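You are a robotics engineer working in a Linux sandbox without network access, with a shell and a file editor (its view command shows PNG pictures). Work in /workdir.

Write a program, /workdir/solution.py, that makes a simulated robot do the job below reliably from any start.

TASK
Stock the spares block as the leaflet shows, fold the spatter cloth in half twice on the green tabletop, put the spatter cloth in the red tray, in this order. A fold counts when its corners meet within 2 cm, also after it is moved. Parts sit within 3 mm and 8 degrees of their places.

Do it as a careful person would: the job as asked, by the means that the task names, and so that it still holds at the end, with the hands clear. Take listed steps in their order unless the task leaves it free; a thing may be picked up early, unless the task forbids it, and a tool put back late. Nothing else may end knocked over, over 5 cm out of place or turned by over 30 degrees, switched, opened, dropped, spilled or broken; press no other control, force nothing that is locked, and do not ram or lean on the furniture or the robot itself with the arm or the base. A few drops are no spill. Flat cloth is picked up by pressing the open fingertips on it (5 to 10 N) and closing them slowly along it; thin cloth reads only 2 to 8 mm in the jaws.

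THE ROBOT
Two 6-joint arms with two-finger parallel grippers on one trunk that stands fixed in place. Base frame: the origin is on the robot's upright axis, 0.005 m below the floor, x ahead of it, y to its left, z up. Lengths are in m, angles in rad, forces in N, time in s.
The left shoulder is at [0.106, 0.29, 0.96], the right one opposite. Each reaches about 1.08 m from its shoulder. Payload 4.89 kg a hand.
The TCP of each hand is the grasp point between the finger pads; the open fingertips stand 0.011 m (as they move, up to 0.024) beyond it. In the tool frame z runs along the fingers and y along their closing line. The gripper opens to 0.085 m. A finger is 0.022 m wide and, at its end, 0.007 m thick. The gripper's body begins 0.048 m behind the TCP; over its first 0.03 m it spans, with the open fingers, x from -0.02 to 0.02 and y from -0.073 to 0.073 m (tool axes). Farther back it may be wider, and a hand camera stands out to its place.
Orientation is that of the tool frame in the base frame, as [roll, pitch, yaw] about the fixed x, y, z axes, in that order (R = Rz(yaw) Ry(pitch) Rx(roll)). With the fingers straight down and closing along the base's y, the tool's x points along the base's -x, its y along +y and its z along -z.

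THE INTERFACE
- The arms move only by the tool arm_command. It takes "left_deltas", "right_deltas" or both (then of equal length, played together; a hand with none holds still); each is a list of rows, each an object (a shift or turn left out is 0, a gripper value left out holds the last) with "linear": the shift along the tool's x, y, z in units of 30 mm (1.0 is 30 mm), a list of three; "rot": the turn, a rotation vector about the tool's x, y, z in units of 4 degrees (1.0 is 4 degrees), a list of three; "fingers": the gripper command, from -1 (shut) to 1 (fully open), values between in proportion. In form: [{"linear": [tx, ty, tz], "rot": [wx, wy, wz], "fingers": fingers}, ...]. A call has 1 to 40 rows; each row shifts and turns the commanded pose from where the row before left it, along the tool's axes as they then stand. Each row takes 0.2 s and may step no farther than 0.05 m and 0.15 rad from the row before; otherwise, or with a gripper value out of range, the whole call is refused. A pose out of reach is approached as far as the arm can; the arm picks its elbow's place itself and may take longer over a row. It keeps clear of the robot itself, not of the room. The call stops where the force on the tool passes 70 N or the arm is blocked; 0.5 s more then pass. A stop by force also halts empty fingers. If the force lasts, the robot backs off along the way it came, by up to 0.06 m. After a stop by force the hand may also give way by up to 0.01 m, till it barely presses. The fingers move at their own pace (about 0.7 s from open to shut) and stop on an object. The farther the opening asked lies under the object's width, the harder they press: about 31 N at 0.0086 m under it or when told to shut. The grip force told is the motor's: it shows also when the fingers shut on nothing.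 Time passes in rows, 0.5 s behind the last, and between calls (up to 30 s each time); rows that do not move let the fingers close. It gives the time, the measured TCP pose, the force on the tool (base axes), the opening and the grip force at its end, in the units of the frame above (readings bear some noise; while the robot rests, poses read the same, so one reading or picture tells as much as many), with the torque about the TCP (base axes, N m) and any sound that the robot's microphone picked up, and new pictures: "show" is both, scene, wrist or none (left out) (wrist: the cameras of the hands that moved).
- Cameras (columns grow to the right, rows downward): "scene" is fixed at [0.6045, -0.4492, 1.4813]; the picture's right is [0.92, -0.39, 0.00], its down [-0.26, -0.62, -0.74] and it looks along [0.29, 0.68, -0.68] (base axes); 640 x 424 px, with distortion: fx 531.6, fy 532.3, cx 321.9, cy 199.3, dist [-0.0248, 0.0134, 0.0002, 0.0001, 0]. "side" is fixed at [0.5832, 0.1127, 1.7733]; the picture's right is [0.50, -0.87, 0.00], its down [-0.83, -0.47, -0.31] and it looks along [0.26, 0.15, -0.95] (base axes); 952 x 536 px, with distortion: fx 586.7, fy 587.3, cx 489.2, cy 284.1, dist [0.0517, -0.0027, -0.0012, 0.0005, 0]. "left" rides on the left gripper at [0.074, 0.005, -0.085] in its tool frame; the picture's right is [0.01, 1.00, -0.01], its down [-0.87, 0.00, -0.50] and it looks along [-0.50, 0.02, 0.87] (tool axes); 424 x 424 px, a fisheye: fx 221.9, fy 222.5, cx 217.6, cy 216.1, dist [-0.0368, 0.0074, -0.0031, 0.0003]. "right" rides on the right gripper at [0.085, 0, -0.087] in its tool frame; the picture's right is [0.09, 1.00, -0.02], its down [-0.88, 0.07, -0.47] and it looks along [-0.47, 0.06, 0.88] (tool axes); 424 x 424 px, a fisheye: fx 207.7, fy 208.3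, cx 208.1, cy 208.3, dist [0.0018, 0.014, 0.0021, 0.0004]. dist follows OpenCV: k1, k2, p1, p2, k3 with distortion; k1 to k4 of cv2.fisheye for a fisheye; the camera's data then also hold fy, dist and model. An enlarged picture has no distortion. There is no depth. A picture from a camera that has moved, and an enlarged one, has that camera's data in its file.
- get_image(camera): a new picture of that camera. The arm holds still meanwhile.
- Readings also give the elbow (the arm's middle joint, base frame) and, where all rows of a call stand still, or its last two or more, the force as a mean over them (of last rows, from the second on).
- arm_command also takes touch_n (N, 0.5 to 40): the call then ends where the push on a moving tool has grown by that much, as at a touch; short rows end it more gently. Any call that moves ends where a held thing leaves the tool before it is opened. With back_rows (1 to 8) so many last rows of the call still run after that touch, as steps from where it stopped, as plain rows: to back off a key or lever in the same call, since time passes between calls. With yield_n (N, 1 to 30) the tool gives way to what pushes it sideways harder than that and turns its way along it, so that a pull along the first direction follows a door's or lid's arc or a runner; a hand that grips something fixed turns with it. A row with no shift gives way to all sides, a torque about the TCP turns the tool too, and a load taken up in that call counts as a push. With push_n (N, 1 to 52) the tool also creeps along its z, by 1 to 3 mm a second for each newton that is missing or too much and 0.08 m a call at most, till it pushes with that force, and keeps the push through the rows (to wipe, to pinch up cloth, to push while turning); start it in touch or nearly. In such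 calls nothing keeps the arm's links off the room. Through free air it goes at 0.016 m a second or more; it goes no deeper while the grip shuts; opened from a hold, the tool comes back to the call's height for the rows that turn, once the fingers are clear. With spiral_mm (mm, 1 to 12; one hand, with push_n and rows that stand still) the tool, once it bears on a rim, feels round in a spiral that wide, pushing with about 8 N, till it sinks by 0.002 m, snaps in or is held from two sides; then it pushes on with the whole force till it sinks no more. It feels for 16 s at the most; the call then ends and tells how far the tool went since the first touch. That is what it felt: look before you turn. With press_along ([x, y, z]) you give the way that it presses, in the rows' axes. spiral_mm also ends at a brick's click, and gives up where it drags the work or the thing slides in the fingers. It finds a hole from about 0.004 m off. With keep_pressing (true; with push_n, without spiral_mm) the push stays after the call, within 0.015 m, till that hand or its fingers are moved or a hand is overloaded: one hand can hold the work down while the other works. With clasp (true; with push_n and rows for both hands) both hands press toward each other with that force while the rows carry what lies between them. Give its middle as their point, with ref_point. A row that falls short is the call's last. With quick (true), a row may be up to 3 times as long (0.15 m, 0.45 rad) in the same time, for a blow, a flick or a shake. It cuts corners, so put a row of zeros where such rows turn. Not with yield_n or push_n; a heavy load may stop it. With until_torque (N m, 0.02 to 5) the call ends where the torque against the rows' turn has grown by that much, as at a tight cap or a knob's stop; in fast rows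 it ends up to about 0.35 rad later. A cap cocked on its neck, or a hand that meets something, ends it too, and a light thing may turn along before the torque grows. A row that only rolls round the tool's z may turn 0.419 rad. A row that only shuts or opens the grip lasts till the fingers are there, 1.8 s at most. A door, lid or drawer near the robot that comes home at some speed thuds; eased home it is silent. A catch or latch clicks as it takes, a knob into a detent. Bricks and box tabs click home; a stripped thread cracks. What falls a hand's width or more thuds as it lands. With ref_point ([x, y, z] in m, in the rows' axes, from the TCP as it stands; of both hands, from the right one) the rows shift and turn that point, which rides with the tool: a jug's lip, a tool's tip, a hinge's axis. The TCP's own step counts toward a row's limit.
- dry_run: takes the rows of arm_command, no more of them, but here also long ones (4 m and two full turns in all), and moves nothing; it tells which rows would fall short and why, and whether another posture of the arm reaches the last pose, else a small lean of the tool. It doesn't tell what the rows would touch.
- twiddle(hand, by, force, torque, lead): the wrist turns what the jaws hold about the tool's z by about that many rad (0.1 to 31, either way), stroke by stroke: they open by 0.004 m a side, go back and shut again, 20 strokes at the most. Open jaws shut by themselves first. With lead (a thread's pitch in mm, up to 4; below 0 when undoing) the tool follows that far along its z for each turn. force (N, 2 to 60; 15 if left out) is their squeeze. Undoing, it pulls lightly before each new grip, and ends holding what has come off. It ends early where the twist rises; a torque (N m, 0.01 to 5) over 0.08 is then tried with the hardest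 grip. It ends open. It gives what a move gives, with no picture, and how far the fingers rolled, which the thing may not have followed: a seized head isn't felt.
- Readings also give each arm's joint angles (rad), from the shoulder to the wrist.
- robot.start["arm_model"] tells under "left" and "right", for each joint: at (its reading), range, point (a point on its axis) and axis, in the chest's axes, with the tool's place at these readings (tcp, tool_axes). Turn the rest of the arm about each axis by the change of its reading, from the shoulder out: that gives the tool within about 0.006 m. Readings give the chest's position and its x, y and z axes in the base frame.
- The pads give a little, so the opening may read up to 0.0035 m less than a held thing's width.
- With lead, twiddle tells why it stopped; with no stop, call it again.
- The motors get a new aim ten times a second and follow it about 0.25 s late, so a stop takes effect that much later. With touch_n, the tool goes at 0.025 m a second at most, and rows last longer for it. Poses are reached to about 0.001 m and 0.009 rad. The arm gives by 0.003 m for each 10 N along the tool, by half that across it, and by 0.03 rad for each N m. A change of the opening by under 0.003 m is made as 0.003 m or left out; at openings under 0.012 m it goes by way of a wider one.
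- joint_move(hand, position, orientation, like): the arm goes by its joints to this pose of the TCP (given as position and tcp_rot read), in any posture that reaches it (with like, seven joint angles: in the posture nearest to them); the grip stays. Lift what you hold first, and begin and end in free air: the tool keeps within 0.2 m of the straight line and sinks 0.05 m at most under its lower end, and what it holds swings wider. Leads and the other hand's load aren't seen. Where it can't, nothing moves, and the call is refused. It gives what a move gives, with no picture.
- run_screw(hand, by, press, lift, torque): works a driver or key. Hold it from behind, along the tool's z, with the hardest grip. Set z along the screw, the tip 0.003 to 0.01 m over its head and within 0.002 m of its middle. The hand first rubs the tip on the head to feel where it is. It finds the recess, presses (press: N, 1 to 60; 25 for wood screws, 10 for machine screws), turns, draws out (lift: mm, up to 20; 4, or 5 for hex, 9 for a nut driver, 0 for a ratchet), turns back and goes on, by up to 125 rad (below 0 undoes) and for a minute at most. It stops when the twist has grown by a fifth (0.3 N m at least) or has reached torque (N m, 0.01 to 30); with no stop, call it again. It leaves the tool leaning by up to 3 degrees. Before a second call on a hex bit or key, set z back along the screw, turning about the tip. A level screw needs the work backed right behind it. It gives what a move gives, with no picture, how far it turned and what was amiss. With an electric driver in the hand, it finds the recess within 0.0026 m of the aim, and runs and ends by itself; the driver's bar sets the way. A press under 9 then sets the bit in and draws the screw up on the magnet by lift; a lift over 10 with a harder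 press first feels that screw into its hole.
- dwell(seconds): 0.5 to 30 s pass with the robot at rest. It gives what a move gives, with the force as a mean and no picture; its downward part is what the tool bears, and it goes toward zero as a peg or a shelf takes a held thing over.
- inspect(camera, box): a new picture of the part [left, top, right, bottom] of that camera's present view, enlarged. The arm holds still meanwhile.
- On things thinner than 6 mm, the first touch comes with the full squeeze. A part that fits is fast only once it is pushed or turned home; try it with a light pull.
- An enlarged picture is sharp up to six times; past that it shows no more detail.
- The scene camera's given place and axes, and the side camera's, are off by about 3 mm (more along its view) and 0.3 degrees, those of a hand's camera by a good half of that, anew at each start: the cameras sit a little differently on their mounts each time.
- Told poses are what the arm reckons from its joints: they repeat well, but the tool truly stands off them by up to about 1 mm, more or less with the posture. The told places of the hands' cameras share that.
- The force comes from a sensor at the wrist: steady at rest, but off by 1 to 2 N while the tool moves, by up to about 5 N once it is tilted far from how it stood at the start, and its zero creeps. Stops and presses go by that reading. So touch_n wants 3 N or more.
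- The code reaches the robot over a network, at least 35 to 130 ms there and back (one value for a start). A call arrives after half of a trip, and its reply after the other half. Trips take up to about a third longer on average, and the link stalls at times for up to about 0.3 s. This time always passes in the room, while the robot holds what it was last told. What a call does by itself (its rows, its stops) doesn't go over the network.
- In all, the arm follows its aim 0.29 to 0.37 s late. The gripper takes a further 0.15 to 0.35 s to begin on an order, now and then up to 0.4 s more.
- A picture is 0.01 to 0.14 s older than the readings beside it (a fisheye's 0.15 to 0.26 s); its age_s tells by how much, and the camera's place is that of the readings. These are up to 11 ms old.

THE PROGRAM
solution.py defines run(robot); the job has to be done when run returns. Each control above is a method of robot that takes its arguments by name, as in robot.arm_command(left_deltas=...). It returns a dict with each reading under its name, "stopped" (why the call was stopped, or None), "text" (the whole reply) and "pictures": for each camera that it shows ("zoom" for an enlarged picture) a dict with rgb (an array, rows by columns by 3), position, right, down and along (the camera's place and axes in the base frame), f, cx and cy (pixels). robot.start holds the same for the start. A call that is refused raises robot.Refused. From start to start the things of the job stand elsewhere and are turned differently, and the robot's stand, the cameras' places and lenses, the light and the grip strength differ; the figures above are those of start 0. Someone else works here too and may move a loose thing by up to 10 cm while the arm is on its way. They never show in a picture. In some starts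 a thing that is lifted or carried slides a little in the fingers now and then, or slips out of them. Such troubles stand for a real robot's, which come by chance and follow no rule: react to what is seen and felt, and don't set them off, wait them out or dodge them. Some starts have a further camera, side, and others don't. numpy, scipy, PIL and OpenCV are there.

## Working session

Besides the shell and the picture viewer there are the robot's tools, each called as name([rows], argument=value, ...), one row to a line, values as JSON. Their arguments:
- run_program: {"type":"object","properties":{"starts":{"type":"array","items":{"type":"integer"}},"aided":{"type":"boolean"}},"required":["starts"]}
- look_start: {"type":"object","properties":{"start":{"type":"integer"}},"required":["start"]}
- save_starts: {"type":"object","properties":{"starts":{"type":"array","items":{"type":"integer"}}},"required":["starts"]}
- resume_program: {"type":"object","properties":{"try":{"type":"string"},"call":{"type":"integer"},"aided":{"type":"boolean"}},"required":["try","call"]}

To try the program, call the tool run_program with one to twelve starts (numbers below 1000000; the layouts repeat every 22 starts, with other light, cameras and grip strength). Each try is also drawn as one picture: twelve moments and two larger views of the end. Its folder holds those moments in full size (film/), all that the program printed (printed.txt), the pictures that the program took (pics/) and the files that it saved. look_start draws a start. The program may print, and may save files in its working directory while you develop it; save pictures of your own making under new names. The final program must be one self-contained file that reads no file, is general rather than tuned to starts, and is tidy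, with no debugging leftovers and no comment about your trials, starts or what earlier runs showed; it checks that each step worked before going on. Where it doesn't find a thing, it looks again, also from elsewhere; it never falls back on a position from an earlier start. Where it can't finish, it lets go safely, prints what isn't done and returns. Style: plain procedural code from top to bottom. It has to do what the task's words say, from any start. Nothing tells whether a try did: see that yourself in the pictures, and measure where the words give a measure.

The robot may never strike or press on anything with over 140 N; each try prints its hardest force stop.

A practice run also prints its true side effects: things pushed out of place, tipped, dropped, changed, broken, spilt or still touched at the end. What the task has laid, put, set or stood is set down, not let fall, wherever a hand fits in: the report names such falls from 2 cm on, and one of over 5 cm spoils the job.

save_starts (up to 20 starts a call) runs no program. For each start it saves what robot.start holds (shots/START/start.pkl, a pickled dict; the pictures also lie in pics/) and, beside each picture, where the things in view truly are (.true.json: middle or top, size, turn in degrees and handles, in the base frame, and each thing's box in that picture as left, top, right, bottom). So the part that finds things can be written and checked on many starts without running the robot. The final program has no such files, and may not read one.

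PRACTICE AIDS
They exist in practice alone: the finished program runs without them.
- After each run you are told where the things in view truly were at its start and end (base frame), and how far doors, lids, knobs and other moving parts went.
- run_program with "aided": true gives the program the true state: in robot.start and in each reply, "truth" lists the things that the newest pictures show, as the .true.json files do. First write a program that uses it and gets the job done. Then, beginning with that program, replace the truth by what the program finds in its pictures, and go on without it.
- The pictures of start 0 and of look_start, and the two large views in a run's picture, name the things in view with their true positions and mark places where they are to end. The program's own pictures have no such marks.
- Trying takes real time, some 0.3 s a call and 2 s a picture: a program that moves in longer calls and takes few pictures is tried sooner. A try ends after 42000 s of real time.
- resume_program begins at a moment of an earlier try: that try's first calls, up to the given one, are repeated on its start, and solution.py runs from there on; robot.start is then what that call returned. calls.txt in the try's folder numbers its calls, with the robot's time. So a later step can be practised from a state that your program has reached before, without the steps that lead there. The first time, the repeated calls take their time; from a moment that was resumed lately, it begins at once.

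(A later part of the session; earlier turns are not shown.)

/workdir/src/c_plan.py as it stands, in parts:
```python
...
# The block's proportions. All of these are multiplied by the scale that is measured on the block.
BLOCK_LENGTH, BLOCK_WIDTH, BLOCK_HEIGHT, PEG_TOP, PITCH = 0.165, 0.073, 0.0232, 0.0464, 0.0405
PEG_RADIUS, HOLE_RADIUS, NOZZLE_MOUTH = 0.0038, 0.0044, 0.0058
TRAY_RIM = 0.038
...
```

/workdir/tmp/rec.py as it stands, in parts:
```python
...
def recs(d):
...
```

```bash
cd /workdir && cat src/d_see.py
```

```text
# ---------------------------------------------------------------- reading pictures

def grid(centre, reach, pitch):
    """The points of a level square, rows along x and columns along y."""
    steps = np.arange(-round(reach / pitch), round(reach / pitch) + 1) * pitch
    return np.asarray(centre) + np.dstack([*np.meshgrid(steps, steps, indexing="ij"), np.zeros((len(steps),) * 2)])


def sample(picture, image, points):
    """The values of an image that belongs to a picture, at a two-dimensional array of points."""
    pixels = np.clip(project(picture, points), -5, 5000).astype(np.float32)
    return cv2.remap(image, pixels[..., 0], pixels[..., 1], cv2.INTER_LINEAR)


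def cover(mask, picture, points, value):
    """Paint what a convex thing covers in a picture."""
    points = points[(points - picture["position"]) @ picture["along"] > 0.01]
    if len(points) > 2:
        cv2.fillConvexPoly(mask, cv2.convexHull(np.int32(np.clip(project(picture, points), -3e4, 3e4))), value)


def unhidden(picture):
    """One where a picture is not covered by fingers, else zero."""
    mask = np.ones(picture["rgb"].shape[:2], np.float32)
    for (p, R), width in picture["hands"].values():
        for low, high in list(zip(*hand_boxes(width)))[:7]:
            corners = np.array(np.meshgrid(*zip(low - 0.002, high + 0.002))).reshape(3, -1).T
            for side in (1, -1):
                cover(mask, picture, p + corners * [1, side, 1] @ R.T, 0)
    return mask


def tones(rgb, blur=0.8):
    """Red against green, blue against green and lightness, as logarithms."""
    r, g, b = np.moveaxis(np.log(cv2.GaussianBlur(np.float32(rgb), (0, 0), blur) + 6), -1, 0)
    return np.dstack([r - g, b - g, (r + g + b) / 3])


def top_view(picture, points, blur=0.8):
    """Red, blue and lightness against the green tabletop at the points of a grid, and where they are seen."""
    against = tones(sample(picture, picture["rgb"], points), blur) - S["green"].get(picture["camera"], 0)
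    seen = ndimage.binary_erosion(sample(picture, unhidden(picture), points) > 0.99, iterations=2, border_value=1)
    return (*np.moveaxis(against, -1, 0), seen)


def ramp(value, low, high):
    return np.float32(np.clip((value - low) / (high - low), 0, 1))


def patches(mask, opening=1):
    """The connected parts of a mask without its thin bits, largest first."""
    labels, count = ndimage.label(ndimage.binary_opening(mask, iterations=opening))
    sizes = np.bincount(labels.ravel(), minlength=count + 1)[1:]
    return [labels == index + 1 for index in np.argsort(-sizes)[:6]]


def rectangle(points):
    """The corners of the least rectangle round level points."""
    corners = cv2.boxPoints(cv2.minAreaRect(np.float32(points[:, :2] * 1000))) / 1000
    return np.column_stack([corners, np.full(4, points[0, 2])])


def depth_in(outline, point):
    """How far a point lies inside a level polygon; negative outside."""
    return cv2.pointPolygonTest(np.float32(outline[:, :2]), (float(point[0]), float(point[1])), True)


def edge_map(picture, blur):
    """The structure tensor of the colour gradient, scaled so that any clear edge has a strength near one."""
    image = cv2.GaussianBlur(np.log(np.float32(picture["rgb"]) + 15), (0, 0), blur)
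    gx, gy = (cv2.Sobel(image, cv2.CV_32F, *order) / 8 for order in ((1, 0), (0, 1)))
    tensor = np.dstack([(gx * gx).sum(2), (gx * gy).sum(2), (gy * gy).sum(2)])
    strength = np.sqrt(tensor[..., 0] + tensor[..., 2])
    ceiling = cv2.dilate(strength, np.ones((2 * math.ceil(1.5 * blur) + 1,) * 2)) + 3 * np.median(strength) + 0.03 / blur
    return tensor * (unhidden(picture) / ceiling ** 2)[..., None]


def edge_support(picture, edges, points, tangents):
    """For contour points (candidates by points), how well the picture has an edge along each."""
    xx, xy, yy = np.moveaxis(sample(picture, edges, points), -1, 0)
    tx, ty = np.moveaxis(project(picture, points + 0.0005 * tangents) - project(picture, points), -1, 0)
    length = tx * tx + ty * ty + 1e-9
    crosswise = np.abs(xx * ty * ty - 2 * xy * tx * ty + yy * tx * tx) / length
    return np.sqrt(crosswise) - 0.5 * np.sqrt(np.abs(xx + yy - crosswise))


def fit_contour(picture, contour, pivot, spread):
    """Shift (x, y), turn and scale a contour about a pivot onto a picture's edges: that change and its support."""
    points, tangents, weights = contour
    pixel = 0.001 / np.linalg.norm(np.diff(project(picture, [pivot, pivot + 0.001 * picture["right"]]), axis=0))
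    draws = np.random.default_rng(0).standard_normal((14, 260, 4))
    best, shape, maps = np.zeros(4), np.diag(np.square(spread)), {}
    for draw in draws:
        changes = best + np.vstack([draw, np.zeros(4)]) @ np.linalg.cholesky(shape + 1e-14 * np.eye(4)).T
        blur = float(np.clip(round(math.sqrt(shape[0, 0] + shape[1, 1]) / pixel / 2.5), 1, 5))
        if blur not in maps:
            maps[blur] = edge_map(picture, blur)
        turns = Rotation.from_rotvec(np.outer(changes[:, 2], UP)).as_matrix().transpose(0, 2, 1)
        moved = pivot + (points - pivot) @ turns * (1 + changes[:, 3, None, None])
        moved[..., :2] += changes[:, None, :2]
        support = edge_support(picture, maps[blur], moved, tangents @ turns) @ weights / weights.sum()
        elite = changes[np.argsort(-support)[:12]]
        best, shape = elite[0], 0.7 * np.cov(elite.T) + 0.1 * shape
    return best, support.max()


def circle(centre, axis, radius, count=20):
    """Points of a circle, their tangents and their outward directions."""
    a = unit(cross(axis, UP if abs(axis[2]) < 0.9 else heading(0)))
    angles = np.arange(count) * 2 * math.pi / count
    outward = np.outer(np.cos(angles), a) + np.outer(np.sin(angles), cross(axis, a))
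    return centre + radius * S["scale"] * outward, np.cross(axis, outward), outward


def line(a, b, count):
    return np.linspace(a, b, 2 * count + 1)[1::2], np.tile(unit(b - a), (count, 1))


def joined(pieces):
    """One contour (points, tangents, weights) from pieces (points, tangents, weight)."""
    return (np.vstack([piece[0] for piece in pieces]), np.vstack([piece[1] for piece in pieces]),
            np.concatenate([np.full(len(piece[0]), float(piece[2])) for piece in pieces]))


def part_contour(part, eye):
    """The edges of a part that show from a viewpoint: its flanks, shoulders and ends."""
    outline, axis = part["kind"]["outline"], part["axis"]
    toward = unit(eye - along_part(part, outline[-1, 0] / 2))
    side, facing = unit(cross(axis, toward)) * S["scale"], toward @ axis
    closed = np.vstack([(0, 0), outline, (outline[-1, 0], 0)])
    pieces = []
    for (h0, r0), (h1, r1) in zip(closed, closed[1:]):
        a, b = along_part(part, h0), along_part(part, h1)
        if h1 - h0 > 0.001:
            count = round((h1 - h0) * math.sqrt(1 - facing ** 2) / 0.002)
            pieces += [(*line(a + sign * r0 * side, b + sign * r1 * side, count), 1) for sign in (1, -1)]
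        else:
            points, tangents, outward = circle(a, axis, max(r0, r1))
            shown = (outward @ toward > 0.1 * math.sqrt(1 - facing ** 2)) | ((r0 - r1) * facing > 0.003)
            pieces.append((points[shown], tangents[shown], 150 * max(r0, r1)))
    if part["kind"] is NOZZLE and facing > 0.5:
        pieces.append((*circle(along_part(part, outline[-1, 0]), axis, NOZZLE_MOUTH)[:2], 2))
    return joined(pieces)


def block_contour():
    """The edges of the block: its top face, the empty holes and the bare pegs, or the nozzles on them."""
    corners = block_outline()
    pieces = [(*line(a, b, round(np.linalg.norm(b - a) / 0.006)), 1) for a, b in zip(corners, np.roll(corners, 1, 0))]
    for index, (hole, peg) in enumerate(zip(seats(TIP), seats(NOZZLE, PEG_TOP))):
        if (TIP["name"], index) not in S["seated"]:
            pieces.append((*circle(hole, UP, HOLE_RADIUS, 14)[:2], 2.5))
        if (NOZZLE["name"], index) not in S["seated"]:
            pieces.append((*circle(peg, UP, PEG_RADIUS, 10)[:2], 1))
    return joined(pieces)


def block_outline(height=BLOCK_HEIGHT):
    return on_block(np.array([-1, 1, 1, -1]) * BLOCK_LENGTH / 2, np.array([-1, -1, 1, 1]) * BLOCK_WIDTH / 2, height)


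# ---------------------------------------------------------------- finding the block and the parts

def refit_block(picture, spread, pivot=None):
    """The block's place and scale that suit a picture best, near the present ones, and their support."""
    middle = on_block(0.0, 0.0, 0.0)
    pivot = middle if pivot is None else at_height(pivot, middle[2])
    change, support = fit_contour(picture, block_contour(), pivot, spread)
    middle = pivot + turn(UP, change[2]) @ (middle - pivot)
    return (*(middle[:2] + change[:2]), S["block"][2] + change[2]), S["scale"] * (1 + change[3]), support


def best_matches(image, shapes, band):
    """For each pixel, how well the best of the shapes covers bright pixels with dark ones round it, and which."""
    scores = []
    for shape in shapes:
        rim = ndimage.binary_dilation(shape, iterations=band) & ~ndimage.binary_dilation(shape)
        scores.append(cv2.filter2D(image, -1, np.float32(shape / shape.sum() - rim / rim.sum())))
    return np.max(scores, 0), np.argmax(scores, 0)


def find_block(picture, centre):
    """Search a wide picture for the grey block; gives up to three places (x, y, yaw), each good for either way round."""
    points = grid(at_height(centre, S["top"] + BLOCK_HEIGHT), 0.45, 0.003)
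    red, blue, light, seen = top_view(picture, points)
    grey = ramp(np.minimum(red, blue + 0.04), 0.03, 0.1) * ramp(red - blue, 0.3, 0.2) * ramp(light, 0.3, 0.1)
    grey *= seen & (points @ S["inward"] > S["front"] + 0.004)
    offsets, angles = grid(np.zeros(3), 0.11, 0.003), np.arange(36) * math.pi / 36
    score, which = best_matches(grey, [(abs(offsets @ heading(angle)) < BLOCK_LENGTH * S["scale"] / 2)
                                       & (abs(offsets @ heading(angle + math.pi / 2)) < BLOCK_WIDTH * S["scale"] / 2)
                                       for angle in angles], 5)
    return [(*points[at][:2], angles[which[at]]) for at in peaks(score, 20, 0.3)[:3]]


def peaks(score, apart, least):
    found = np.argwhere((score == ndimage.maximum_filter(score, 2 * apart + 1)) & (score > least))
    return sorted(map(tuple, found), key=lambda at: -score[at])


def refit_part(picture, part, spread=0.002):
    """A part as it suits a picture best near its present place, with its support."""
    pivot = along_part(part, part["kind"]["waist"])
    change, support = fit_contour(picture, part_contour(part, picture["position"]), pivot,
                                  (spread, spread, 0.0 if standing(part) else 0.1, 0.0))
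    swing = turn(UP, change[2])
    return dict(part, foot=pivot + [*change[:2], 0] + swing @ (part["foot"] - pivot), axis=swing @ part["axis"],
                support=support)


def standing_candidates(picture, centre, reach, level):
    """Upright nozzles, by the copper ring round their dark mouths."""
    height = NOZZLE["outline"][-1, 0] * S["scale"]
    points = grid(at_height(centre, level + height), reach, 0.0008)
    red, blue, light, seen = top_view(picture, points, 0.6)

    def round_about(image, radius):
        return np.array([np.roll(image, np.rint(-radius * S["scale"] / 0.0008 * way[:2]).astype(int), (0, 1))
                         for way in level_directions(12)])

    step = np.sort(round_about(light, NOZZLE_MOUTH + 0.0008) - round_about(light, NOZZLE_MOUTH - 0.0016), 0)[1]
    score = step * seen * (np.sort(round_about(red, NOZZLE_MOUTH + 0.0008), 0)[3] > 0.3)
    return [{"kind": NOZZLE, "foot": points[at] - height * UP, "axis": UP} for at in peaks(score, 8, 0.1)[:10]]


def lying_candidates(picture, centre, reach, level, kind):
    """Lying parts of a kind, by their outlines in the colours of copper and brass."""
    points = grid(at_height(centre, level + kind["rest"] * S["scale"]), reach, 0.001)
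    red, blue, light, seen = top_view(picture, points)
    rgb = sample(picture, picture["rgb"], points)
    rgb = rgb[tuple(ndimage.distance_transform_edt(~seen, return_distances=False, return_indices=True))]
    unlike = np.linalg.norm((tones(rgb) - tones(cv2.medianBlur(rgb, 61))) * [1, 1, 0.5], axis=2)
    metal = ramp(unlike, 0.12, 0.3) * np.maximum(ramp(red - blue, 0.2, 0.4), ramp(light, 0.4, 0.6)) * seen
    offsets, ways = grid(np.zeros(3), 0.038, 0.001) / S["scale"], level_directions(32)
    shapes = [abs(offsets @ cross(UP, way)) < np.interp(offsets @ way + kind["waist"], *kind["outline"].T, 0, 0)
              for way in ways]
    score, which = best_matches(np.float32(metal), shapes, 5)
    return [lying_part(kind, points[at], sign * ways[which[at]], level, shift * (kind["outline"][-1, 0] - 2 * kind["waist"]))
            for at in peaks(score, 8, 0.45 if kind is TIP else 0.55)[:8] for sign, shift in ((1, 0), (-1, -1))]


def part_shade(picture, part):
    """The pixels that a part covers."""
    mask = np.zeros(picture["rgb"].shape[:2], np.uint8)
    cover(mask, picture, np.vstack([circle(along_part(part, h), part["axis"], r)[0] for h, r in part["kind"]["outline"]]), 1)
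    return mask > 0


def find_parts(picture, centre, reach, level):
    """The parts that stand or lie at a level round a point, each with the support that its edges have."""
    taken = np.zeros(picture["rgb"].shape[:2], bool)
    for part in S["seated"].values():
        taken |= part_shade(picture, part)
    parts = []
    for candidates in (standing_candidates(picture, centre, reach, level),
                       [part for kind in (TIP, NOZZLE) for part in lying_candidates(picture, centre, reach, level, kind)]):
        fitted = [refit_part(picture, part) for part in candidates if taken[part_shade(picture, part)].mean() < 0.5]
        for part in sorted(fitted, key=lambda part: -part["support"]):
            shade = part_shade(picture, part)
            if part["support"] > LEAST_SUPPORT and shade.any() and taken[shade].mean() < 0.4:
                taken |= shade
                parts.append(part)
    return parts
```

```bash
cd /workdir && cat src/dev.py src/x11.py; cat tmp/env.py tmp/rec.py
```

```text
np.set_printoptions(precision=4, suppress=True, linewidth=200)
_log = []
def P(*a):
    if not _log: _log.append(open("log.txt", "w"))
    print(*a, file=_log[0], flush=True)
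def things(r, name):
    T = r.get("truth", [])
    T = T["things"] if isinstance(T, dict) else T
    return [t for t in T if t["name"] == name]
def corners_true(cam="scene", radius=0.22, tag="", dz=0.04):
    c = S["cc"]
    view = present_view(cam)
    px = project(view, [c + [0, 0, dz] + radius * d for d in (view["right"], -view["right"], view["down"] * .7, -view["down"] * .7)])
    h, w = view["rgb"].shape[:2]
    lo = np.clip(px.min(0), 0, [w - 20, h - 20]); hi = np.clip(px.max(0), lo + 20, [w, h])
    r = S["robot"].inspect(camera=cam, box=[int(v) for v in (*lo, *hi)])
    t = things(r, "spatter cloth")[0]
    P(tag, str(t["own_corners"]).replace("0.", "."), t["top_z"], t["lies_open"], "| outline", str([c[:2] for c in t["corners"]]).replace("0.", ".")); S["outline"] = np.array(t["corners"])
    return np.array(t["own_corners"])
def tipz(opening):
    return float(np.interp(opening, [0, 0.015, 0.03, 0.045, 0.06, 0.085], [0.0241, 0.0241, 0.0235, 0.0217, 0.019, 0.011]))
def tip_pose(point, R, opening=0.0):
    """TCP pose whose fingertips' middle is over the point, lowest edge at its height"""
    low = 0.011 * abs(R[2, 0]) + (opening / 2 + 0.007) * abs(R[2, 1])
    return point - R[:, 2] * tipz(opening) + UP * low, R
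def xpinch(h, point, R, opening=0.044, force=7, shift=np.zeros(3)):
    p = tip_pose(point, R, opening)[0]
    r = move(h, [(p + UP * 0.1, R), (p + UP * 0.016, R)], opening=opening)
    if r["stopped"]: P(r["stopped"])
    r = move(h, [(p - UP * 0.006, R)], step=0.003, touch_n=4)
    t = (S["pose"][h][0] - p)[2]
    ops = [opening] * 3 + list(np.arange(opening - 0.004, 0.0119, -0.004)) + [0] * 5
    q = S["aim"][h][0]
    r = send({h: [(q + shift * (1 - o / opening), R) for o in [opening] + ops[:-1]]}, ops, push_n=force, press_along=(R.T @ -UP).tolist())
    P("pinched", round(t, 4), S["pose"][h][0] - p, S["force"][h], S["width"][h], r["stopped"], r["time_s"])
    return S["pose"][h][0]

def true_part(t):
    kind = NOZZLE if t["name"] == "gas nozzle" else TIP
    tl = math.radians(t["tilt"])
    axis = heading(math.radians(t["yaw"] + (90 if kind is NOZZLE else -90))) * math.sin(tl) + UP * math.cos(tl)
    return {"kind": kind, "axis": axis, "foot": np.array(t["centre"]) - axis * kind["outline"][-1, 0] * S["scale"] / 2}
def true_world(T):
    g = lambda n: [t for t in T if t["name"] == n]
    t = g("green tabletop")[0]
    n = heading(math.radians(t["yaw"] + 90)); e = cross(UP, n)
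    S.update(top=t["top"][2], inward=n, leftward=e, front=n @ t["top"] - 0.345, ends=(e @ t["top"] - 0.862, e @ t["top"] + 0.862))
    b = g("spares block")[0]
    S.update(scale=b["size"][0] / 0.165, block=(*b["centre"][:2], math.radians(b["yaw"])), seated={})
    t = g("red tray")[0]; u = heading(math.radians(t["yaw"])) * t["size"][0] / 2; v = cross(UP, u)
    S["tray"] = np.array([t["top"] + u * i + v * j for i, j in ((-1, -1), (1, -1), (1, 1), (-1, 1))])
    S["cloth"] = np.array(g("spatter cloth")[0]["corners"])
    seen = {}
    for t in g("gas nozzle") + g("contact tip"): seen[tuple(t["centre"])] = true_part(t)
    S["loose"] = list(seen.values())

import pickle, sys
REC = []
class Spy:
    def __init__(self, robot): self.r = robot; self.start = robot.start; self.Refused = robot.Refused; self.n = 0
    def __getattr__(self, name):
        def call(**k):
            r = getattr(self.r, name)(**k); self.n += 1
            S["last"] = r
            if "time_s" in r: S["t"] = r["time_s"]
            note(r)
            f = sys._getframe(1); tags = []
            while f and f.f_code.co_name != "run": tags.append(f.f_code.co_name); f = f.f_back
            if r.get("stopped") and "as much as was asked" not in r["stopped"] and "it sank" not in r["stopped"]: P("  STOP", self.n, tags[1:5], r["stopped"][:110])
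            if "sound" in r.get("text", ""): P("  SOUND", self.n, tags[:4], [l for l in r["text"].splitlines() if "sound" in l])
            for cam, p in r.get("pictures", {}).items():
                rec = dict(n=self.n, tags=tags, tag=S.get("tag"), cam=k.get("camera", cam), pic={a: b for a, b in p.items() if a != "rgb"}, png=cv2.imencode(".png", np.ascontiguousarray(p["rgb"]))[1].tobytes(), truth=r.get("truth"),
                           S={a: b for a, b in S.items() if a not in ("robot", "cameras", "last", "views")})
                with open("rec.pkl", "ab") as f: pickle.dump(rec, f)
            return r
        return call
def last_truth():
    T = S["last"].get("truth", [])
    return T["things"] if isinstance(T, dict) else T

def true_near(kind, point, radius=0.03):
    c = [(np.linalg.norm(np.array(t["centre"]) - point), t) for t in last_truth() if t["name"] == kind["name"]]
    c = sorted([x for x in c if x[0] < radius], key=lambda x: x[0])
    return (true_part(c[0][1]), c[0][1]) if c else (None, None)

def look_at_part(hand, part):
    S["tag"] = ("part", part)
    zoom(hand, along_part(part, 0.024), 0.045)
    seen, t = true_near(part["kind"], along_part(part, 0.024), 0.15)
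    if seen is None: P("  not seen"); return False
    if not standing(seen):
        if seen["axis"] @ part["axis"] < 0: P("  flipped truth", t)
        seen = lying_part(seen["kind"], along_part(seen, seen["kind"]["waist"]), unit(at_height(seen["axis"], 0)))
    if np.linalg.norm(seen["foot"] - part["foot"]) > 0.002: P("  MOVED", (seen["foot"] - part["foot"]) * 1000, t["yaw"], t["tilt"], t["foot_top_z"], S["robot"].n)
    if np.linalg.norm(seen["foot"] - part["foot"]) > 0.02: return False
    part.update(seen)
    return True

def take(hand, part, closing, tilt):
    pose, opening = grip_pose(part, closing, tilt), opening_for(part, closing)
    move(hand, route_to(hand, raised(pose, 0.036 if standing(part) else 0.016)), opening=opening)
    feel = abs(tilt) > 1
    r = move(hand, [raised(pose, -0.005 if feel else 0)], step=0.002 if feel else 0.005, touch_n=4)
    off = (S["pose"][hand][0] - pose[0])
    level = 0
    if feel and r["stopped"]:
        level = off[2] + 0.002
        move(hand, [raised(pose, level - 0.001)])
    w = set_fingers(hand, 0)
    P("  take", tilt, bool(r["stopped"]), (off * 1000).round(1), "w", w)
    if w < 0.004: return None
    return in_hand(part, raised(S["pose"][hand], -level))

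def lay(hand, part, laid, opening):
    pose = laying_pose(part, S["aim"][hand], laid)
    r = move(hand, route_to(hand, raised(pose, 0.008)))
    if r["stopped"]: return False
    r = move(hand, [raised(pose, -0.0005)], step=0.002, touch_n=3)
    if r["stopped"]: P("  lay", bool(r["stopped"]), (S["pose"][hand][0] - pose[0]) * 1000, S["width"][hand])
    set_fingers(hand, opening)
    move(hand, [raised(pose, 0.06)])
    part.update(laid)
    return True

def seat_part(hand, part, held, seat):
    kind = part["kind"]
    closing = best_seating(hand, kind, held, seat)[1]
    pose = standing_pose(held, seat, closing)
    high = 0.042 if kind is NOZZLE else 0.032
    r = move(hand, route_to(hand, raised(pose, high)))
    if r["stopped"]: return False
    S["tag"] = ("seat", kind, held, seat)
    zoom(hand, seat + 0.01 * UP, 0.065)
    for t in last_truth():
        if t["name"] == "spares block":
            old = on_block(0.0, 0.0, 0); new = at_height(t["centre"], old[2]); da = math.radians(t["yaw"]) - S["block"][2]
            if np.linalg.norm(new - old) > 0.0015: P("  BLOCK MOVED", new - old, da)
            seat = new + turn(UP, da) @ (seat - old); S["block"] = (*new[:2], math.radians(t["yaw"])); pose = standing_pose(held, seat, closing)
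    S["tag"] = ("held", kind, held, seat)
    p, R = S["pose"][hand]
    zoom(hand, p + R @ (held[0] + 0.027 * held[1]), 0.032)
    p, R = S["pose"][hand]
    seen, t = true_near(kind, p + R @ (held[0] + 0.022 * held[1]))
    if seen:
        h2 = in_hand(seen, (p, R)); P("  in hand err", ((h2[0] - held[0]) * 1000).round(1), "tilt", t["tilt"], "roll", round(posture(hand, p, R)[1], 2), "w", S["width"][hand])
    if seen and np.linalg.norm(h2[0] - held[0]) > 0.0025:
        P("  SLID", S["robot"].n); pose = standing_pose(h2, seat, closing)
    move(hand, [raised(pose, 0.003 if kind is TIP else 0.028)])
    e0 = (S["pose"][hand][0] - pose[0]) * 1000
    r = move(hand, [raised(pose, 0.0005 if kind is NOZZLE else -0.008)], step=0.004 if kind is NOZZLE else 0.0015, touch_n=3)
    d = (S["pose"][hand][0] - pose[0])
    P("  down", e0.round(1), bool(r["stopped"]), (d * 1000).round(1))
    if kind is TIP and d[2] > -0.005:
        t0 = S["t"]
        r = send({hand: [S["aim"][hand]] * 2}, push_n=8, spiral_mm=4, press_along=(pose[1].T @ -UP).tolist())
        P("  spiral", ((S["pose"][hand][0] - pose[0]) * 1000).round(1), round(S["t"] - t0, 1))
    set_fingers(hand, S["width"][hand] + 0.009)
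    move(hand, [raised(pose, 0.06)], step=0.02)
    S["tag"] = ("seated", kind, seat)
    zoom(hand, seat + UP * 0.02, 0.045)
    seen, t = true_near(kind, seat + 0.02 * UP)
    P("  RESULT", None if not seen else (((seen["foot"] - seat) * 1000).round(1).tolist(), t["tilt"]), "t", S["t"], "call", S["robot"].n)
    return True

def view_pose(hand, point, distance, roll):
    """Fingers toward a point from a distance, leaning no more than the reach asks."""
    outward = point - S["arm"][hand]["shoulder"]
    for tilt in np.arange(0, 1.0, 0.05):
        z = lean(outward, tilt)
        pose = point - distance * z, rolled(hand, point - distance * z, z, roll)
        if reaches(hand, *pose):
            break
    return pose

def run(robot):
    begin(Spy(robot))
    S["last"] = robot.start
    true_world(last_truth())
    pts = [p["foot"] for p in S["loose"]] + list(seats(TIP))
    hand = min(HANDS, key=lambda h: max(np.linalg.norm((p - S["arm"][h]["shoulder"])[:2]) for p in pts))
    other = HANDS[hand == "left"]
    P(hand, S["scale"], S["top"], len(S["loose"]))
    D = tool_frame(-UP, np.array([0, 1.0, 0]))
    c = np.mean(S["tray"], 0); c = c + S["inward"] * (S["front"] + 0.14 - c @ S["inward"]) - 0.04 * S["leftward"]
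    S["tag"] = ("high",)
    hi = view_pose(hand, c, 0.34, 0)
    park = at_height(S["arm"][other]["shoulder"] + [0.4, 0, 0], S["top"] + 0.38)
    move_together({hand: [(at_height(S["aim"][hand][0], max(S["top"] + 0.34, S["aim"][hand][0][2])), D), hi], other: [(at_height(S["aim"][other][0], park[2]), D), (park, D)]}, show="wrist")
    zoom(hand, c + 0.09 * S["leftward"], 0.17); zoom(hand, c - 0.09 * S["leftward"], 0.17)
    b = on_block(0.0, 0.0, 0.03)
    for dist, roll in ((0.24, -1.4), (0.13, -1.4), (0.13, 0), (0.13, 1.4)):
        move(hand, [view_pose(hand, b, dist, roll)])
        S["tag"] = ("calib",)
        zoom(hand, b, 0.095)
    for kind in (NOZZLE, TIP):
      for i in np.argsort(-np.linalg.norm(seats(kind) - S["arm"][hand]["shoulder"], axis=1)):
        for attempt in range(3):
            seat, part = seats(kind)[i], next_part(hand, kind)
            if part is None: break
            P(kind["name"], i, part["foot"])
            plan = seating_grip(hand, part, seat) if standing(part) else staging(hand, part, seat)
            if not plan: P("NOPLAN"); break
            move(hand, route_to(hand, raised(grip_pose(part, *plan[1:3]), 0.06)), opening=opening_for(part, plan[1]))
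            ok = look_at_part(hand, part)
            for _ in range(3):
                if not ok: break
                plan = seating_grip(hand, part, seat)
                if plan: break
                _, closing, tilt, laid = staging(hand, part, seat)
                ok = take(hand, part, closing, tilt) and lay(hand, part, laid, opening_for(part, closing)) and look_at_part(hand, part)
            if ok:
                held = take(hand, part, *plan[1:])
                S["loose"] = [p for p in S["loose"] if p is not part]
                ok = held and seat_part(hand, part, held, seat)
            if ok:
                S["seated"][kind["name"], i] = {"kind": kind, "foot": seats(kind)[i] - UP * 0.0115 * (kind is TIP), "axis": UP}
                break
            S["tag"] = ("high",)
            move(hand, route_to(hand, hi), show="wrist"); set_fingers(hand, 0.085); T = []
            for d in (0.09, -0.09): zoom(hand, c + d * S["leftward"], 0.17); T += last_truth()
            found = {tuple(t["centre"]): t for t in T if t["name"] in ("gas nozzle", "contact tip")}
            S["loose"] = [q for q in map(true_part, found.values()) if all(np.linalg.norm(q["foot"] - o["foot"]) > 0.008 for o in S["seated"].values())]
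            P("  RESURVEY", [(t["name"][0], t["centre"], t["tilt"]) for t in found.values() if t["name"] == kind["name"]])
    S["tag"] = ("end",)
    move(hand, route_to(hand, view_pose(hand, b, 0.15, 0)), opening=0.085); zoom(hand, b, 0.1)
    move(hand, [hi]); zoom(hand, c + 0.09 * S["leftward"], 0.17)
import sys,time,glob
from rec import *
exec(compile(''.join(open('/workdir/src/'+f).read() for f in ('a_base.py','c_plan.py','d_see.py','dev.py')),'prog','exec'))
def old_rec(r,green=None):
    """set S from a record of the aided runs 018/021; gives the picture"""
    keep={k:S.get(k,{}) for k in('mount','green')}; S.clear(); S.update(r['S']); S.update(keep)
    for p in S['loose']+list(S['seated'].values()): p['kind']=NOZZLE if p['kind']['name']=='gas nozzle' else TIP
    return remounted({k:(np.array(v) if isinstance(v,list) else v) for k,v in r['pic'].items()},r['cam'])
def set_green(r):
    S['green']={}; S['mount']={}; p=old_rec(r); g=grid(on_block(0.,0.,0.),.15,.003); a,b,l,seen=top_view(p,g)
    m=seen&(g@S['inward']>S['front'])&(g@S['leftward']<S['ends'][1]); m&=a<np.percentile(a[m],50)
    S['green'][r['cam']]=np.median(np.dstack([a,b,l])[m],0)
import pickle, cv2, numpy as np, glob
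def recs(d):
    out=[]
    with open(d+'/rec.pkl','rb') as f:
        while True:
            try: r=pickle.load(f)
            except EOFError: break
            r['pic']['rgb']=cv2.imdecode(np.frombuffer(r['png'],np.uint8),1); r['run']=d.split('/')[-1]
            T=r['truth']; r['truth']=(T['things'] if isinstance(T,dict) else T) or []
            out.append(r)
    return out
def sheet(ims,cols,out='/workdir/tmp/m.png',labels=None,scale=1):
    h=max(i.shape[0] for i in ims); w=max(i.shape[1] for i in ims); rows=-(-len(ims)//cols)
    M=np.zeros((rows*h,cols*w,3),np.uint8)
    for k,i in enumerate(ims):
        if i.ndim==2: i=np.dstack([i]*3)
        i=np.ascontiguousarray(np.clip(i,0,255).astype(np.uint8)[:,:,::-1])
        if labels: cv2.putText(i,str(labels[k]),(3,int(12/scale)),0,0.4/scale,(0,255,255),max(1,int(1/scale)))
        M[k//cols*h:k//cols*h+i.shape[0],k%cols*w:k%cols*w+i.shape[1]]=i
    if scale!=1: M=cv2.resize(M,None,fx=scale,fy=scale,interpolation=cv2.INTER_AREA)
    cv2.imwrite(out,M)
```

```bash
cd /workdir && cat src/x7.py; echo ------; cat src/x9.py; echo -----; cat src/x10.py; echo ------; cat tmp/t1.py; echo -----; cat tmp/t2.py; echo ----; cat tmp/truth.py tmp/mont.py; cat last; cat tmp/plantest.py
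```

```text
def run(robot):
    begin(robot)
    zt = 0.733
    n = heading(math.radians(-1)); front = n @ [0.922, -0.259, 0] - 0.345
    S["cc"] = np.array([0.72, 0.1, zt])
    pairs = {"left": (0, 3), "right": (1, 2)}
    W = 0.279
    e = cross(UP, n)
    mid = np.array([0.7, 0.11, zt]); mid += n * (front + 0.06 - n @ mid)
    def pose(h, x, z, tilt=0.4, out=0.0):
        R = tool_frame(lean(n, tilt), e)
        return mid + e * (W / 2 - 0.048 + out) * (1 if h == "left" else -1) + n * x + UP * z - R[:, 2] * 0.024, R
    def go(pts, tag, **k):
        r = move_together({h: [pose(h, *p) for p in pts] for h in pairs}, **k)
        P(r["stopped"], S["width"], S["force"])
        return corners_true(tag=tag, dz=pts[-1][1] / 2, radius=0.2)
    go([(-0.05, 0.27), (-0.04, 0.24), (0.0, 0.21), (0.04, 0.18)], "touch", step=0.012)
    C1 = go([(0.13, 0.11)], "half", step=0.012)
    mid = at_height((C1[2] + C1[3]) / 2, zt); e = unit(at_height(C1[3] - C1[2], 0)); n = cross(e, UP)
    C1 = go([(0.09, 0.10), (0.05, 0.07), (0.025, 0.035), (0.018, 0.012)], "down", step=0.012, show="wrist")
    ops = [0] * 4 + list(np.arange(0.012, 0.061, 0.004))
    r = send({h: [(S["aim"][h][0] + e * o / 2 * (1 if h == "left" else -1), S["aim"][h][1]) for o in [0] + ops[:-1]] for h in pairs}, ops, push_n=3, press_along=(S["aim"]["left"][1].T @ -UP).tolist(), show="wrist")
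    P(r["stopped"], S["force"], [S["pose"][h][0] - pose(h, 0.018, 0)[0] for h in pairs])
    corners_true(tag="open")
    move_together({h: [(S["aim"][h][0] + UP * 0.04, S["aim"][h][1]), (S["aim"][h][0] + UP * 0.15 + n * 0.05, S["aim"][h][1])] for h in pairs}, step=0.02, show="wrist")
    move_together({h: [(S["aim"][h][0] - n * 0.2 + UP * 0.1, S["aim"][h][1])] for h in pairs})
    C2 = corners_true(tag="end")
    P("gaps", C2[3] - C2[0], C2[2] - C2[1])
------
FORCE = 4
def run(robot):
    begin(robot)
    zt = 0.733
    n = heading(math.radians(-1)); front = n @ [0.922, -0.259, 0] - 0.345
    S["cc"] = np.array([0.7, 0.1, zt])
    D = tool_frame(-UP, np.array([0, 1.0, 0]))
    move("left", [(np.array([0.45, 0.45, 1.0]), D)])
    corners_true(tag="start")
    O = S["outline"]; O[:, 2] = zt
    O = O[np.argsort(O[:, 1])]
    b, a = O[:2].mean(0), O[2:].mean(0)
    d = unit(a - b); e = cross(UP, d)     # d: from the held edge into the body
    h = "right"
    R = tool_frame(-UP, e)
    p = tip_pose(b + d * 0.05, R, 0.07)[0]
    move(h, [(p + UP * 0.1, R), (p + UP * 0.016, R)], opening=0.07)
    move(h, [(p - UP * 0.006, R)], step=0.003, touch_n=4)
    send({h: [S["aim"][h]] * 4}, push_n=FORCE)
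    p = S["aim"][h][0]
    P(p, S["force"][h])
    c = at_height((a + b) / 2, p[2])
    total = math.atan2(n[1], n[0]) - math.atan2(d[1], d[0])
    c1 = c + n * (front + 0.16 - n @ c)
    pose = lambda t: (at_height(c + (c1 - c) * t + turn(UP, total * t) @ (p - c), S["aim"][h][0][2]), turn(UP, total * t) @ R)
    for lo, hi in ((0, 0.33), (0.33, 1)):
        r = move(h, [pose(t) for t in np.linspace(lo, hi, 13)[1:]], push_n=FORCE)
        P(r["stopped"], S["force"][h], S["pose"][h][0])
        corners_true(dz=0, radius=0.2)
    q, R = S["aim"][h]
    r = move(h, [(q + n * (front + 0.02 - n @ q), R)], step=0.006, push_n=FORCE)
    P(r["stopped"], S["force"][h], S["pose"][h][0])
    move(h, [(S["aim"][h][0] + UP * 0.05, R), (S["aim"][h][0] + UP * 0.18 + n * 0.15, R)], show="wrist")
    move(h, [(np.array([0.45, -0.2, 1.0]), D)])
    corners_true(dz=0, radius=0.2)
-----
def run(robot):
    begin(robot)
    zt = 0.733
    n = heading(math.radians(-1)); front = n @ [0.922, -0.259, 0] - 0.345
    e = cross(UP, n)
    S["cc"] = np.array([0.68, 0.1, zt])
    corners_true(tag="start")
    O = S["outline"]; O[:, 2] = zt
    b = O[np.argsort(O[:, 0])][:2].mean(0)
    b += n * (front - n @ b)
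    h = "left"
    D = tool_frame(-UP, np.array([0, 1.0, 0]))
    move("right", [(np.array([0.35, -0.5, 1.0]), D)])
    def pose(x, z, tilt):
        R = tool_frame(lean(n, tilt), -lean(n, tilt + math.pi / 2))
        return b + n * x + UP * z - R[:, 2] * 0.024, R
    def go(pts, tag, **k):
        r = move(h, [pose(*p) for p in pts], **k)
        P(r["stopped"], S["width"][h], S["force"][h], r[h + "_joint angles"])
        return corners_true(tag=tag, dz=pts[-1][1] / 2, radius=0.2)
    go([(-0.06, 0.06, 1.1), (-0.04, 0.015, 1.1), (-0.004, 0.002, 1.1)], "at", opening=0.06, show="wrist")
    P(set_fingers(h, 0))
    go([(0.0, 0.04, 1.1), (0.08, 0.16, 0.5), (0.08, 0.28, 0.1), (0.02, 0.28, 0.0)], "hang", step=0.02, show="wrist")
    go([(0.02, 0.26, -0.2), (0.06, 0.22, -0.2), (0.1, 0.185, -0.1)], "touch", step=0.012)
    C1 = go([(0.18, 0.115, 0.1)], "half", step=0.012, show="wrist")
    O = S["outline"]; O = O[np.argsort(O[:, 0])][:2]
    b = at_height(O.mean(0), zt)
    go([(0.09, 0.10, 0.4), (0.05, 0.07, 0.7), (0.028, 0.035, 0.85), (0.022, 0.013, 0.9)], "down", step=0.012, show="wrist")
    p, R = S["aim"][h]
    up = lean(n, 0.9 + math.pi / 2)
    send({h: [(p + up * o, R) for o in (0.002, 0.005, 0.008, 0.008)]}, [0.018])
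    move(h, [(p + up * 0.008 - n * 0.04, R), (p - n * 0.06 + UP * 0.1, R)], step=0.01)
    move(h, [pose(0.07, 0.2, 0)], show="wrist")
    C2 = corners_true(tag="end", radius=0.15, dz=0)
------
from env import *
mounts={}
for d in sorted(glob.glob('/workdir/runs/018_*')+glob.glob('/workdir/runs/021_*')):
    R=recs(d); hi=[r for r in R if r['tag'][0]=='high' and r['tags'][0]=='zoom']; set_green(hi[0])
    fish=[r for r in R if r['tag'][0]=='high' and r['cam']==hi[0]['cam']][0]
    p=old_rec(fish); tb=np.array(S['block']); ts=S['scale']; S['scale']=1
    f=find_block(p,on_block(0.,0.,0)); print(d[-8:],len(f),(np.array(f[0])-tb).round(3),end=' ')
    A=[];B=[]
    for r in [r for r in R if r['tag'][0]=='calib']:
        p=old_rec(r); t0=time.time(); b,s,sup=refit_block(p,(.004,.004,.03,.02)); print(round(sup,2),end=' ')
        ray=np.array([*b[:2],S['top']])-p['position']; ax=camera_axes(p)
        A.append(np.c_[np.eye(3),-ray/s,-ax,-np.cross(ax.T,ray).T]/.0003); B.append(p['position']/.0003)
    A+= [np.c_[np.zeros((6,4)),np.diag([1/.002]*3+[1/.003]*3)],np.eye(10)[2:3]/.0005]; B+=[np.zeros(6),[S['top']/.0005]]
    A=np.vstack(A);B=np.concatenate(B); x=np.linalg.lstsq(A,B)[0]
    print('err',((x[:2]-tb[:2])*1000).round(1),'scale',round(x[3]/ts,3),'mount',(x[4:]*1000).round(1),'res',(np.abs(A@x-B)[:12].max()*.3).round(2),round(time.time()-t0,2))
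    mounts[d]=(x[4:7],x[7:])
pickle.dump(mounts,open('mounts.pkl','wb'))
-----
from env import *
mounts=pickle.load(open('mounts.pkl','rb'))
def circ(p,c,r,rad=None,rr=.0012):
    E=edge_map(p,1.); best=np.array([0,0,r]); sp=np.array([.0012,.0012,.0005]); rng=np.random.default_rng(0)
    o=circle(np.zeros(3),UP,1/S['scale'],24)
    for i in range(8):
        X=best+np.r_[rng.standard_normal((150,3))*sp,np.zeros((1,3))]; P_=c+o[0]*X[:,2,None,None]*S['scale']; P_[...,:2]+=X[:,None,:2]
        s=edge_support(p,E,P_,o[1]+0*P_).mean(1); best=X[s.argmax()]; sp*=.6
    return c+[*best[:2],0],best[2],s.max()
out=[]
for d in sorted(mounts):
    R=[r for r in recs(d) if r['tag'][0]=='calib']; S['mount']={R[0]['cam']:mounts[d]}; obs=[]; rads=[]; ed=[]
    for r in R:
        p=old_rec(r); ts=S['scale']; tb=S['block']; S['block'],S['scale'],_=refit_block(p,(.003,.003,.02,.02))
        for k,(c,r0) in enumerate([(c,HOLE_RADIUS) for c in seats(TIP)]+[(c,PEG_RADIUS) for c in seats(NOZZLE,PEG_TOP)]):
            c,rr,s=circ(p,c,r0)
            if s>.5: obs.append((p,k,project(p,c))); rads.append((k//4,rr*S['scale']/ts))
        C=block_outline(); E_=edge_map(p,1.); o=[]
        for a,b in zip(C,np.roll(C,1,0)):
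            P_,T=line(a,b,20); nn=unit((a+b)/2-C.mean(0)); ds=np.arange(-.003,.003,.0001)
            s=edge_support(p,E_,P_+ds[:,None,None]*nn,T+0*ds[:,None,None]).mean(1); o.append((np.linalg.norm((a+b)/2-C.mean(0))+ds[s.argmax()])/ts)
        ed.append(o)
    def res(x):
        S['block']=x[:3]; S['scale']=ts; e=[]
        for p,k,px in obs:
            q=dict(p); A=camera_axes(p); q['position']=p['position']+A@x[3:6]; q['right'],q['down'],q['along']=(A@Rotation.from_rotvec(x[6:9]).as_matrix()).T
            e+=list(project(q,on_block((k%4-1.5)*x[9],x[10]*(1 if k>3 else -1),.0232+x[11]*(k>3)))-px)
        return np.r_[e,x[3:6]/.003*.5,x[6:9]/.003*.5]
    f=least_squares(res,np.r_[tb,np.zeros(6),.041,.02,.023],x_scale=.001,loss='soft_l1'); rads=np.array(rads)
    out.append(np.r_[f.x[9:],[np.median(rads[rads[:,0]==i,1]) for i in (0,1)],np.median(ed,0)]*1000); print(d[-7:],len(obs),round(ts,3),out[-1].round(2),f.fun.std().round(2))
print(np.mean(out,0))
----
import json,glob,pickle,os
def truth(s):
    out=[];seen=set()
    for f in sorted(glob.glob(f'/workdir/shots/{s}/pics/*.true.json')):
        for t in json.load(open(f))['things']:
            k=(t['name'],tuple(t.get('centre',t.get('top'))))
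            if k not in seen: seen.add(k); out.append(t)
    return out
def start(s): return pickle.load(open(f'/workdir/shots/{s}/start.pkl','rb'))
import cv2, numpy as np, sys
def mont(files,out,cols,scale=1.0):
    ims=[cv2.imread(f) for f in files]
    h=max(i.shape[0] for i in ims); w=max(i.shape[1] for i in ims)
    rows=(len(ims)+cols-1)//cols
    M=np.zeros((rows*h,cols*w,3),np.uint8)
    for k,i in enumerate(ims):
        i=i.copy()
        cv2.putText(i,files[k][-28:],(5,14),0,0.45,(0,255,255),1)
        M[(k//cols)*h:(k//cols)*h+i.shape[0],(k%cols)*w:(k%cols)*w+i.shape[1]]=i
    if scale!=1: M=cv2.resize(M,None,fx=scale,fy=scale,interpolation=cv2.INTER_AREA)
    cv2.imwrite(out,M)
if __name__=='__main__':
    mont(sys.argv[4:],sys.argv[1],int(sys.argv[2]),float(sys.argv[3]))
#!/bin/bash
ls -d /workdir/runs/* | tail -${1:-1} | head -1
import sys,time
from truth import *
exec(''.join(open('/workdir/src/'+f).read() for f in ('a_base.py','c_plan.py','dev.py')))
class Rb: pass
for s in map(int,sys.argv[1:]) if len(sys.argv)>1 else range(22):
    r=Rb(); r.start=start(s); begin(r); true_world(truth(s)); t0=time.time()
    pts=[p['foot'] for p in S['loose']]+list(seats(TIP)+0)
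    hand=min(HANDS,key=lambda h:max(np.linalg.norm((p-S['arm'][h]['shoulder'])[:2]) for p in pts))
    out=f'{s} {hand} '
    for kind in (NOZZLE,TIP):
        order=np.argsort(-np.linalg.norm(seats(kind)-S['arm'][hand]['shoulder'],axis=1))
        for i in order:
            seat=seats(kind)[i]; part=next_part(hand,kind)
            for k in range(3):
                g=seating_grip(hand,part,seat)
                if g and (g[0]<3 or k or standing(part)): break
                st=staging(hand,part,seat)
                if not st: out+=' NOSTAGE'; break
                out+=f' [{st[0]:.1f} {st[2]}{"L"*lengthwise(part,st[1]).item()} {along_part(st[3],.02)@S["inward"]-S["front"]:.2f}]'
                S['loose']=[p for p in S['loose'] if p is not part]; part=st[3]
            if not g: out+=' NONE'; break
            held=in_hand(part,grip_pose(part,*g[1:])); c,cl=best_seating(hand,kind,held,seat)
            out+=f' {g[0]:.1f}/{g[2]}'
            S['loose']=[p for p in S['loose'] if p is not part]; S['seated'][kind['name'],i]={'kind':kind,'foot':seat,'axis':UP}
    print(out.replace('0.','.'),round(time.time()-t0))
```

View /workdir/start0/pics/000_scene.png

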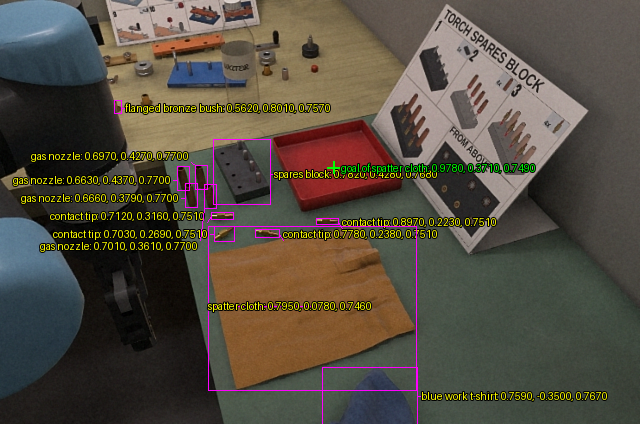

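View /workdir/start0/pics/000_side.png

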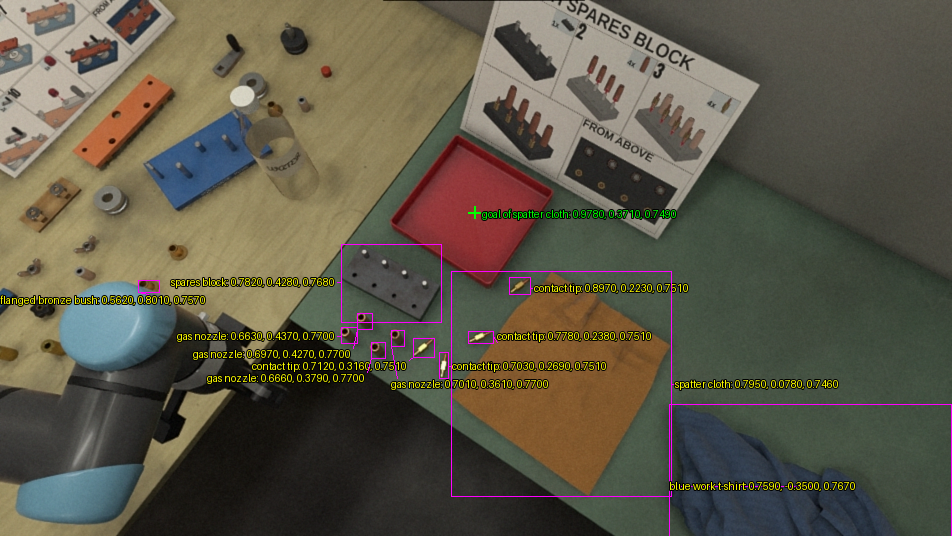

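```bash
cd /workdir && python - <<'E'
import re
s=open('src/c_plan.py').read()
s=s.replace("= 0.165, 0.073, 0.0232, 0.0464, 0.0405","= 0.166, 0.073, 0.0231, 0.0461, 0.0414").replace("= 0.0038, 0.0044, 0.0058","= 0.00365, 0.0042, 0.0058")
open('src/c_plan.py','w').write(s)
E
cd tmp && python t1.py && python - <<'E'
from env import *
import collections
R=recs('/workdir/runs/021_start5')
print(collections.Counter((r['tag'][0],r['tags'][0],r['pic']['rgb'].shape) for r in R).most_common(12))
E
```

```text
8_start0 1 [0.003 0.    3.124] 0.66 0.65 0.67 0.65 err [0.3 0.7] scale 0.996 mount [-2.  -2.8 -0.2  1.  -0.6  0.1] res 0.31 0.06
_start12 2 [ 0.    -0.003  3.124] 0.66 0.69 0.69 0.66 err [-0.5  0.7] scale 1.001 mount [ 1.2 -2.3  0.6 -1.7  1.2  0.4] res 0.8 0.06
1_start1 2 [ 0.    -0.003  0.035] 0.68 0.67 0.72 0.69 err [-0.7 -0. ] scale 0.996 mount [-0.6  0.   0.4  1.2  0.7  0.5] res 0.67 0.06
_start13 1 [ 0.    -0.003  3.107] 0.66 0.66 0.7 0.67 err [-0.8  1. ] scale 0.989 mount [ 1.6 -0.8  3.   1.  -3.9 -1.9] res 0.46 0.06
_start17 3 [ 0.357 -0.189  3.299] 0.69 0.7 0.7 0.68 err [-0.3 -0.1] scale 0.991 mount [ 1.1 -2.5 -0.9  0.8 -1.8 -1.2] res 0.37 0.06
1_start2 3 [-0.339 -0.447  3.979] 0.64 0.7 0.68 0.67 err [-0.1 -0.2] scale 0.994 mount [ 3.  -0.  -0.1  3.  -0.6 -0.9] res 0.27 0.06
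_start21 2 [0.    0.    3.176] 0.63 0.68 0.61 0.6 err [0.5 0.3] scale 1.007 mount [ 0.8 -0.6 -0.5  1.6 -0.6 -0.4] res 0.26 0.07
1_start3 2 [-0.003  0.     3.107] 0.62 0.63 0.68 0.65 err [-0.5 -0.5] scale 0.993 mount [-0.2 -0.2  0.2 -0.1  0.1  0.1] res 0.27 0.06
1_start5 3 [-0.351 -0.447  3.7  ] 0.65 0.68 0.66 0.64 err [-0.1  0.6] scale 0.994 mount [ 1.2  0.3  1.2  1.2  0.3 -0. ] res 0.81 0.06
1_start7 1 [0.    0.    3.176] 0.64 0.65 0.64 0.65 err [0.5 0.6] scale 0.999 mount [-0.7 -0.1 -0.7  1.3  0.3  0.4] res 0.43 0.07
[(('high', 'zoom', (424, 424, 3)), 4), (('calib', 'zoom', (424, 424, 3)), 4), (('high', 'send', (424, 424, 3)), 3), (('part', 'zoom', (424, 424, 3)), 3), (('seat', 'zoom', (424, 424, 3)), 2), (('held', 'zoom', (424, 424, 3)), 2), (('seated', 'zoom', (424, 424, 3)), 1)]
```

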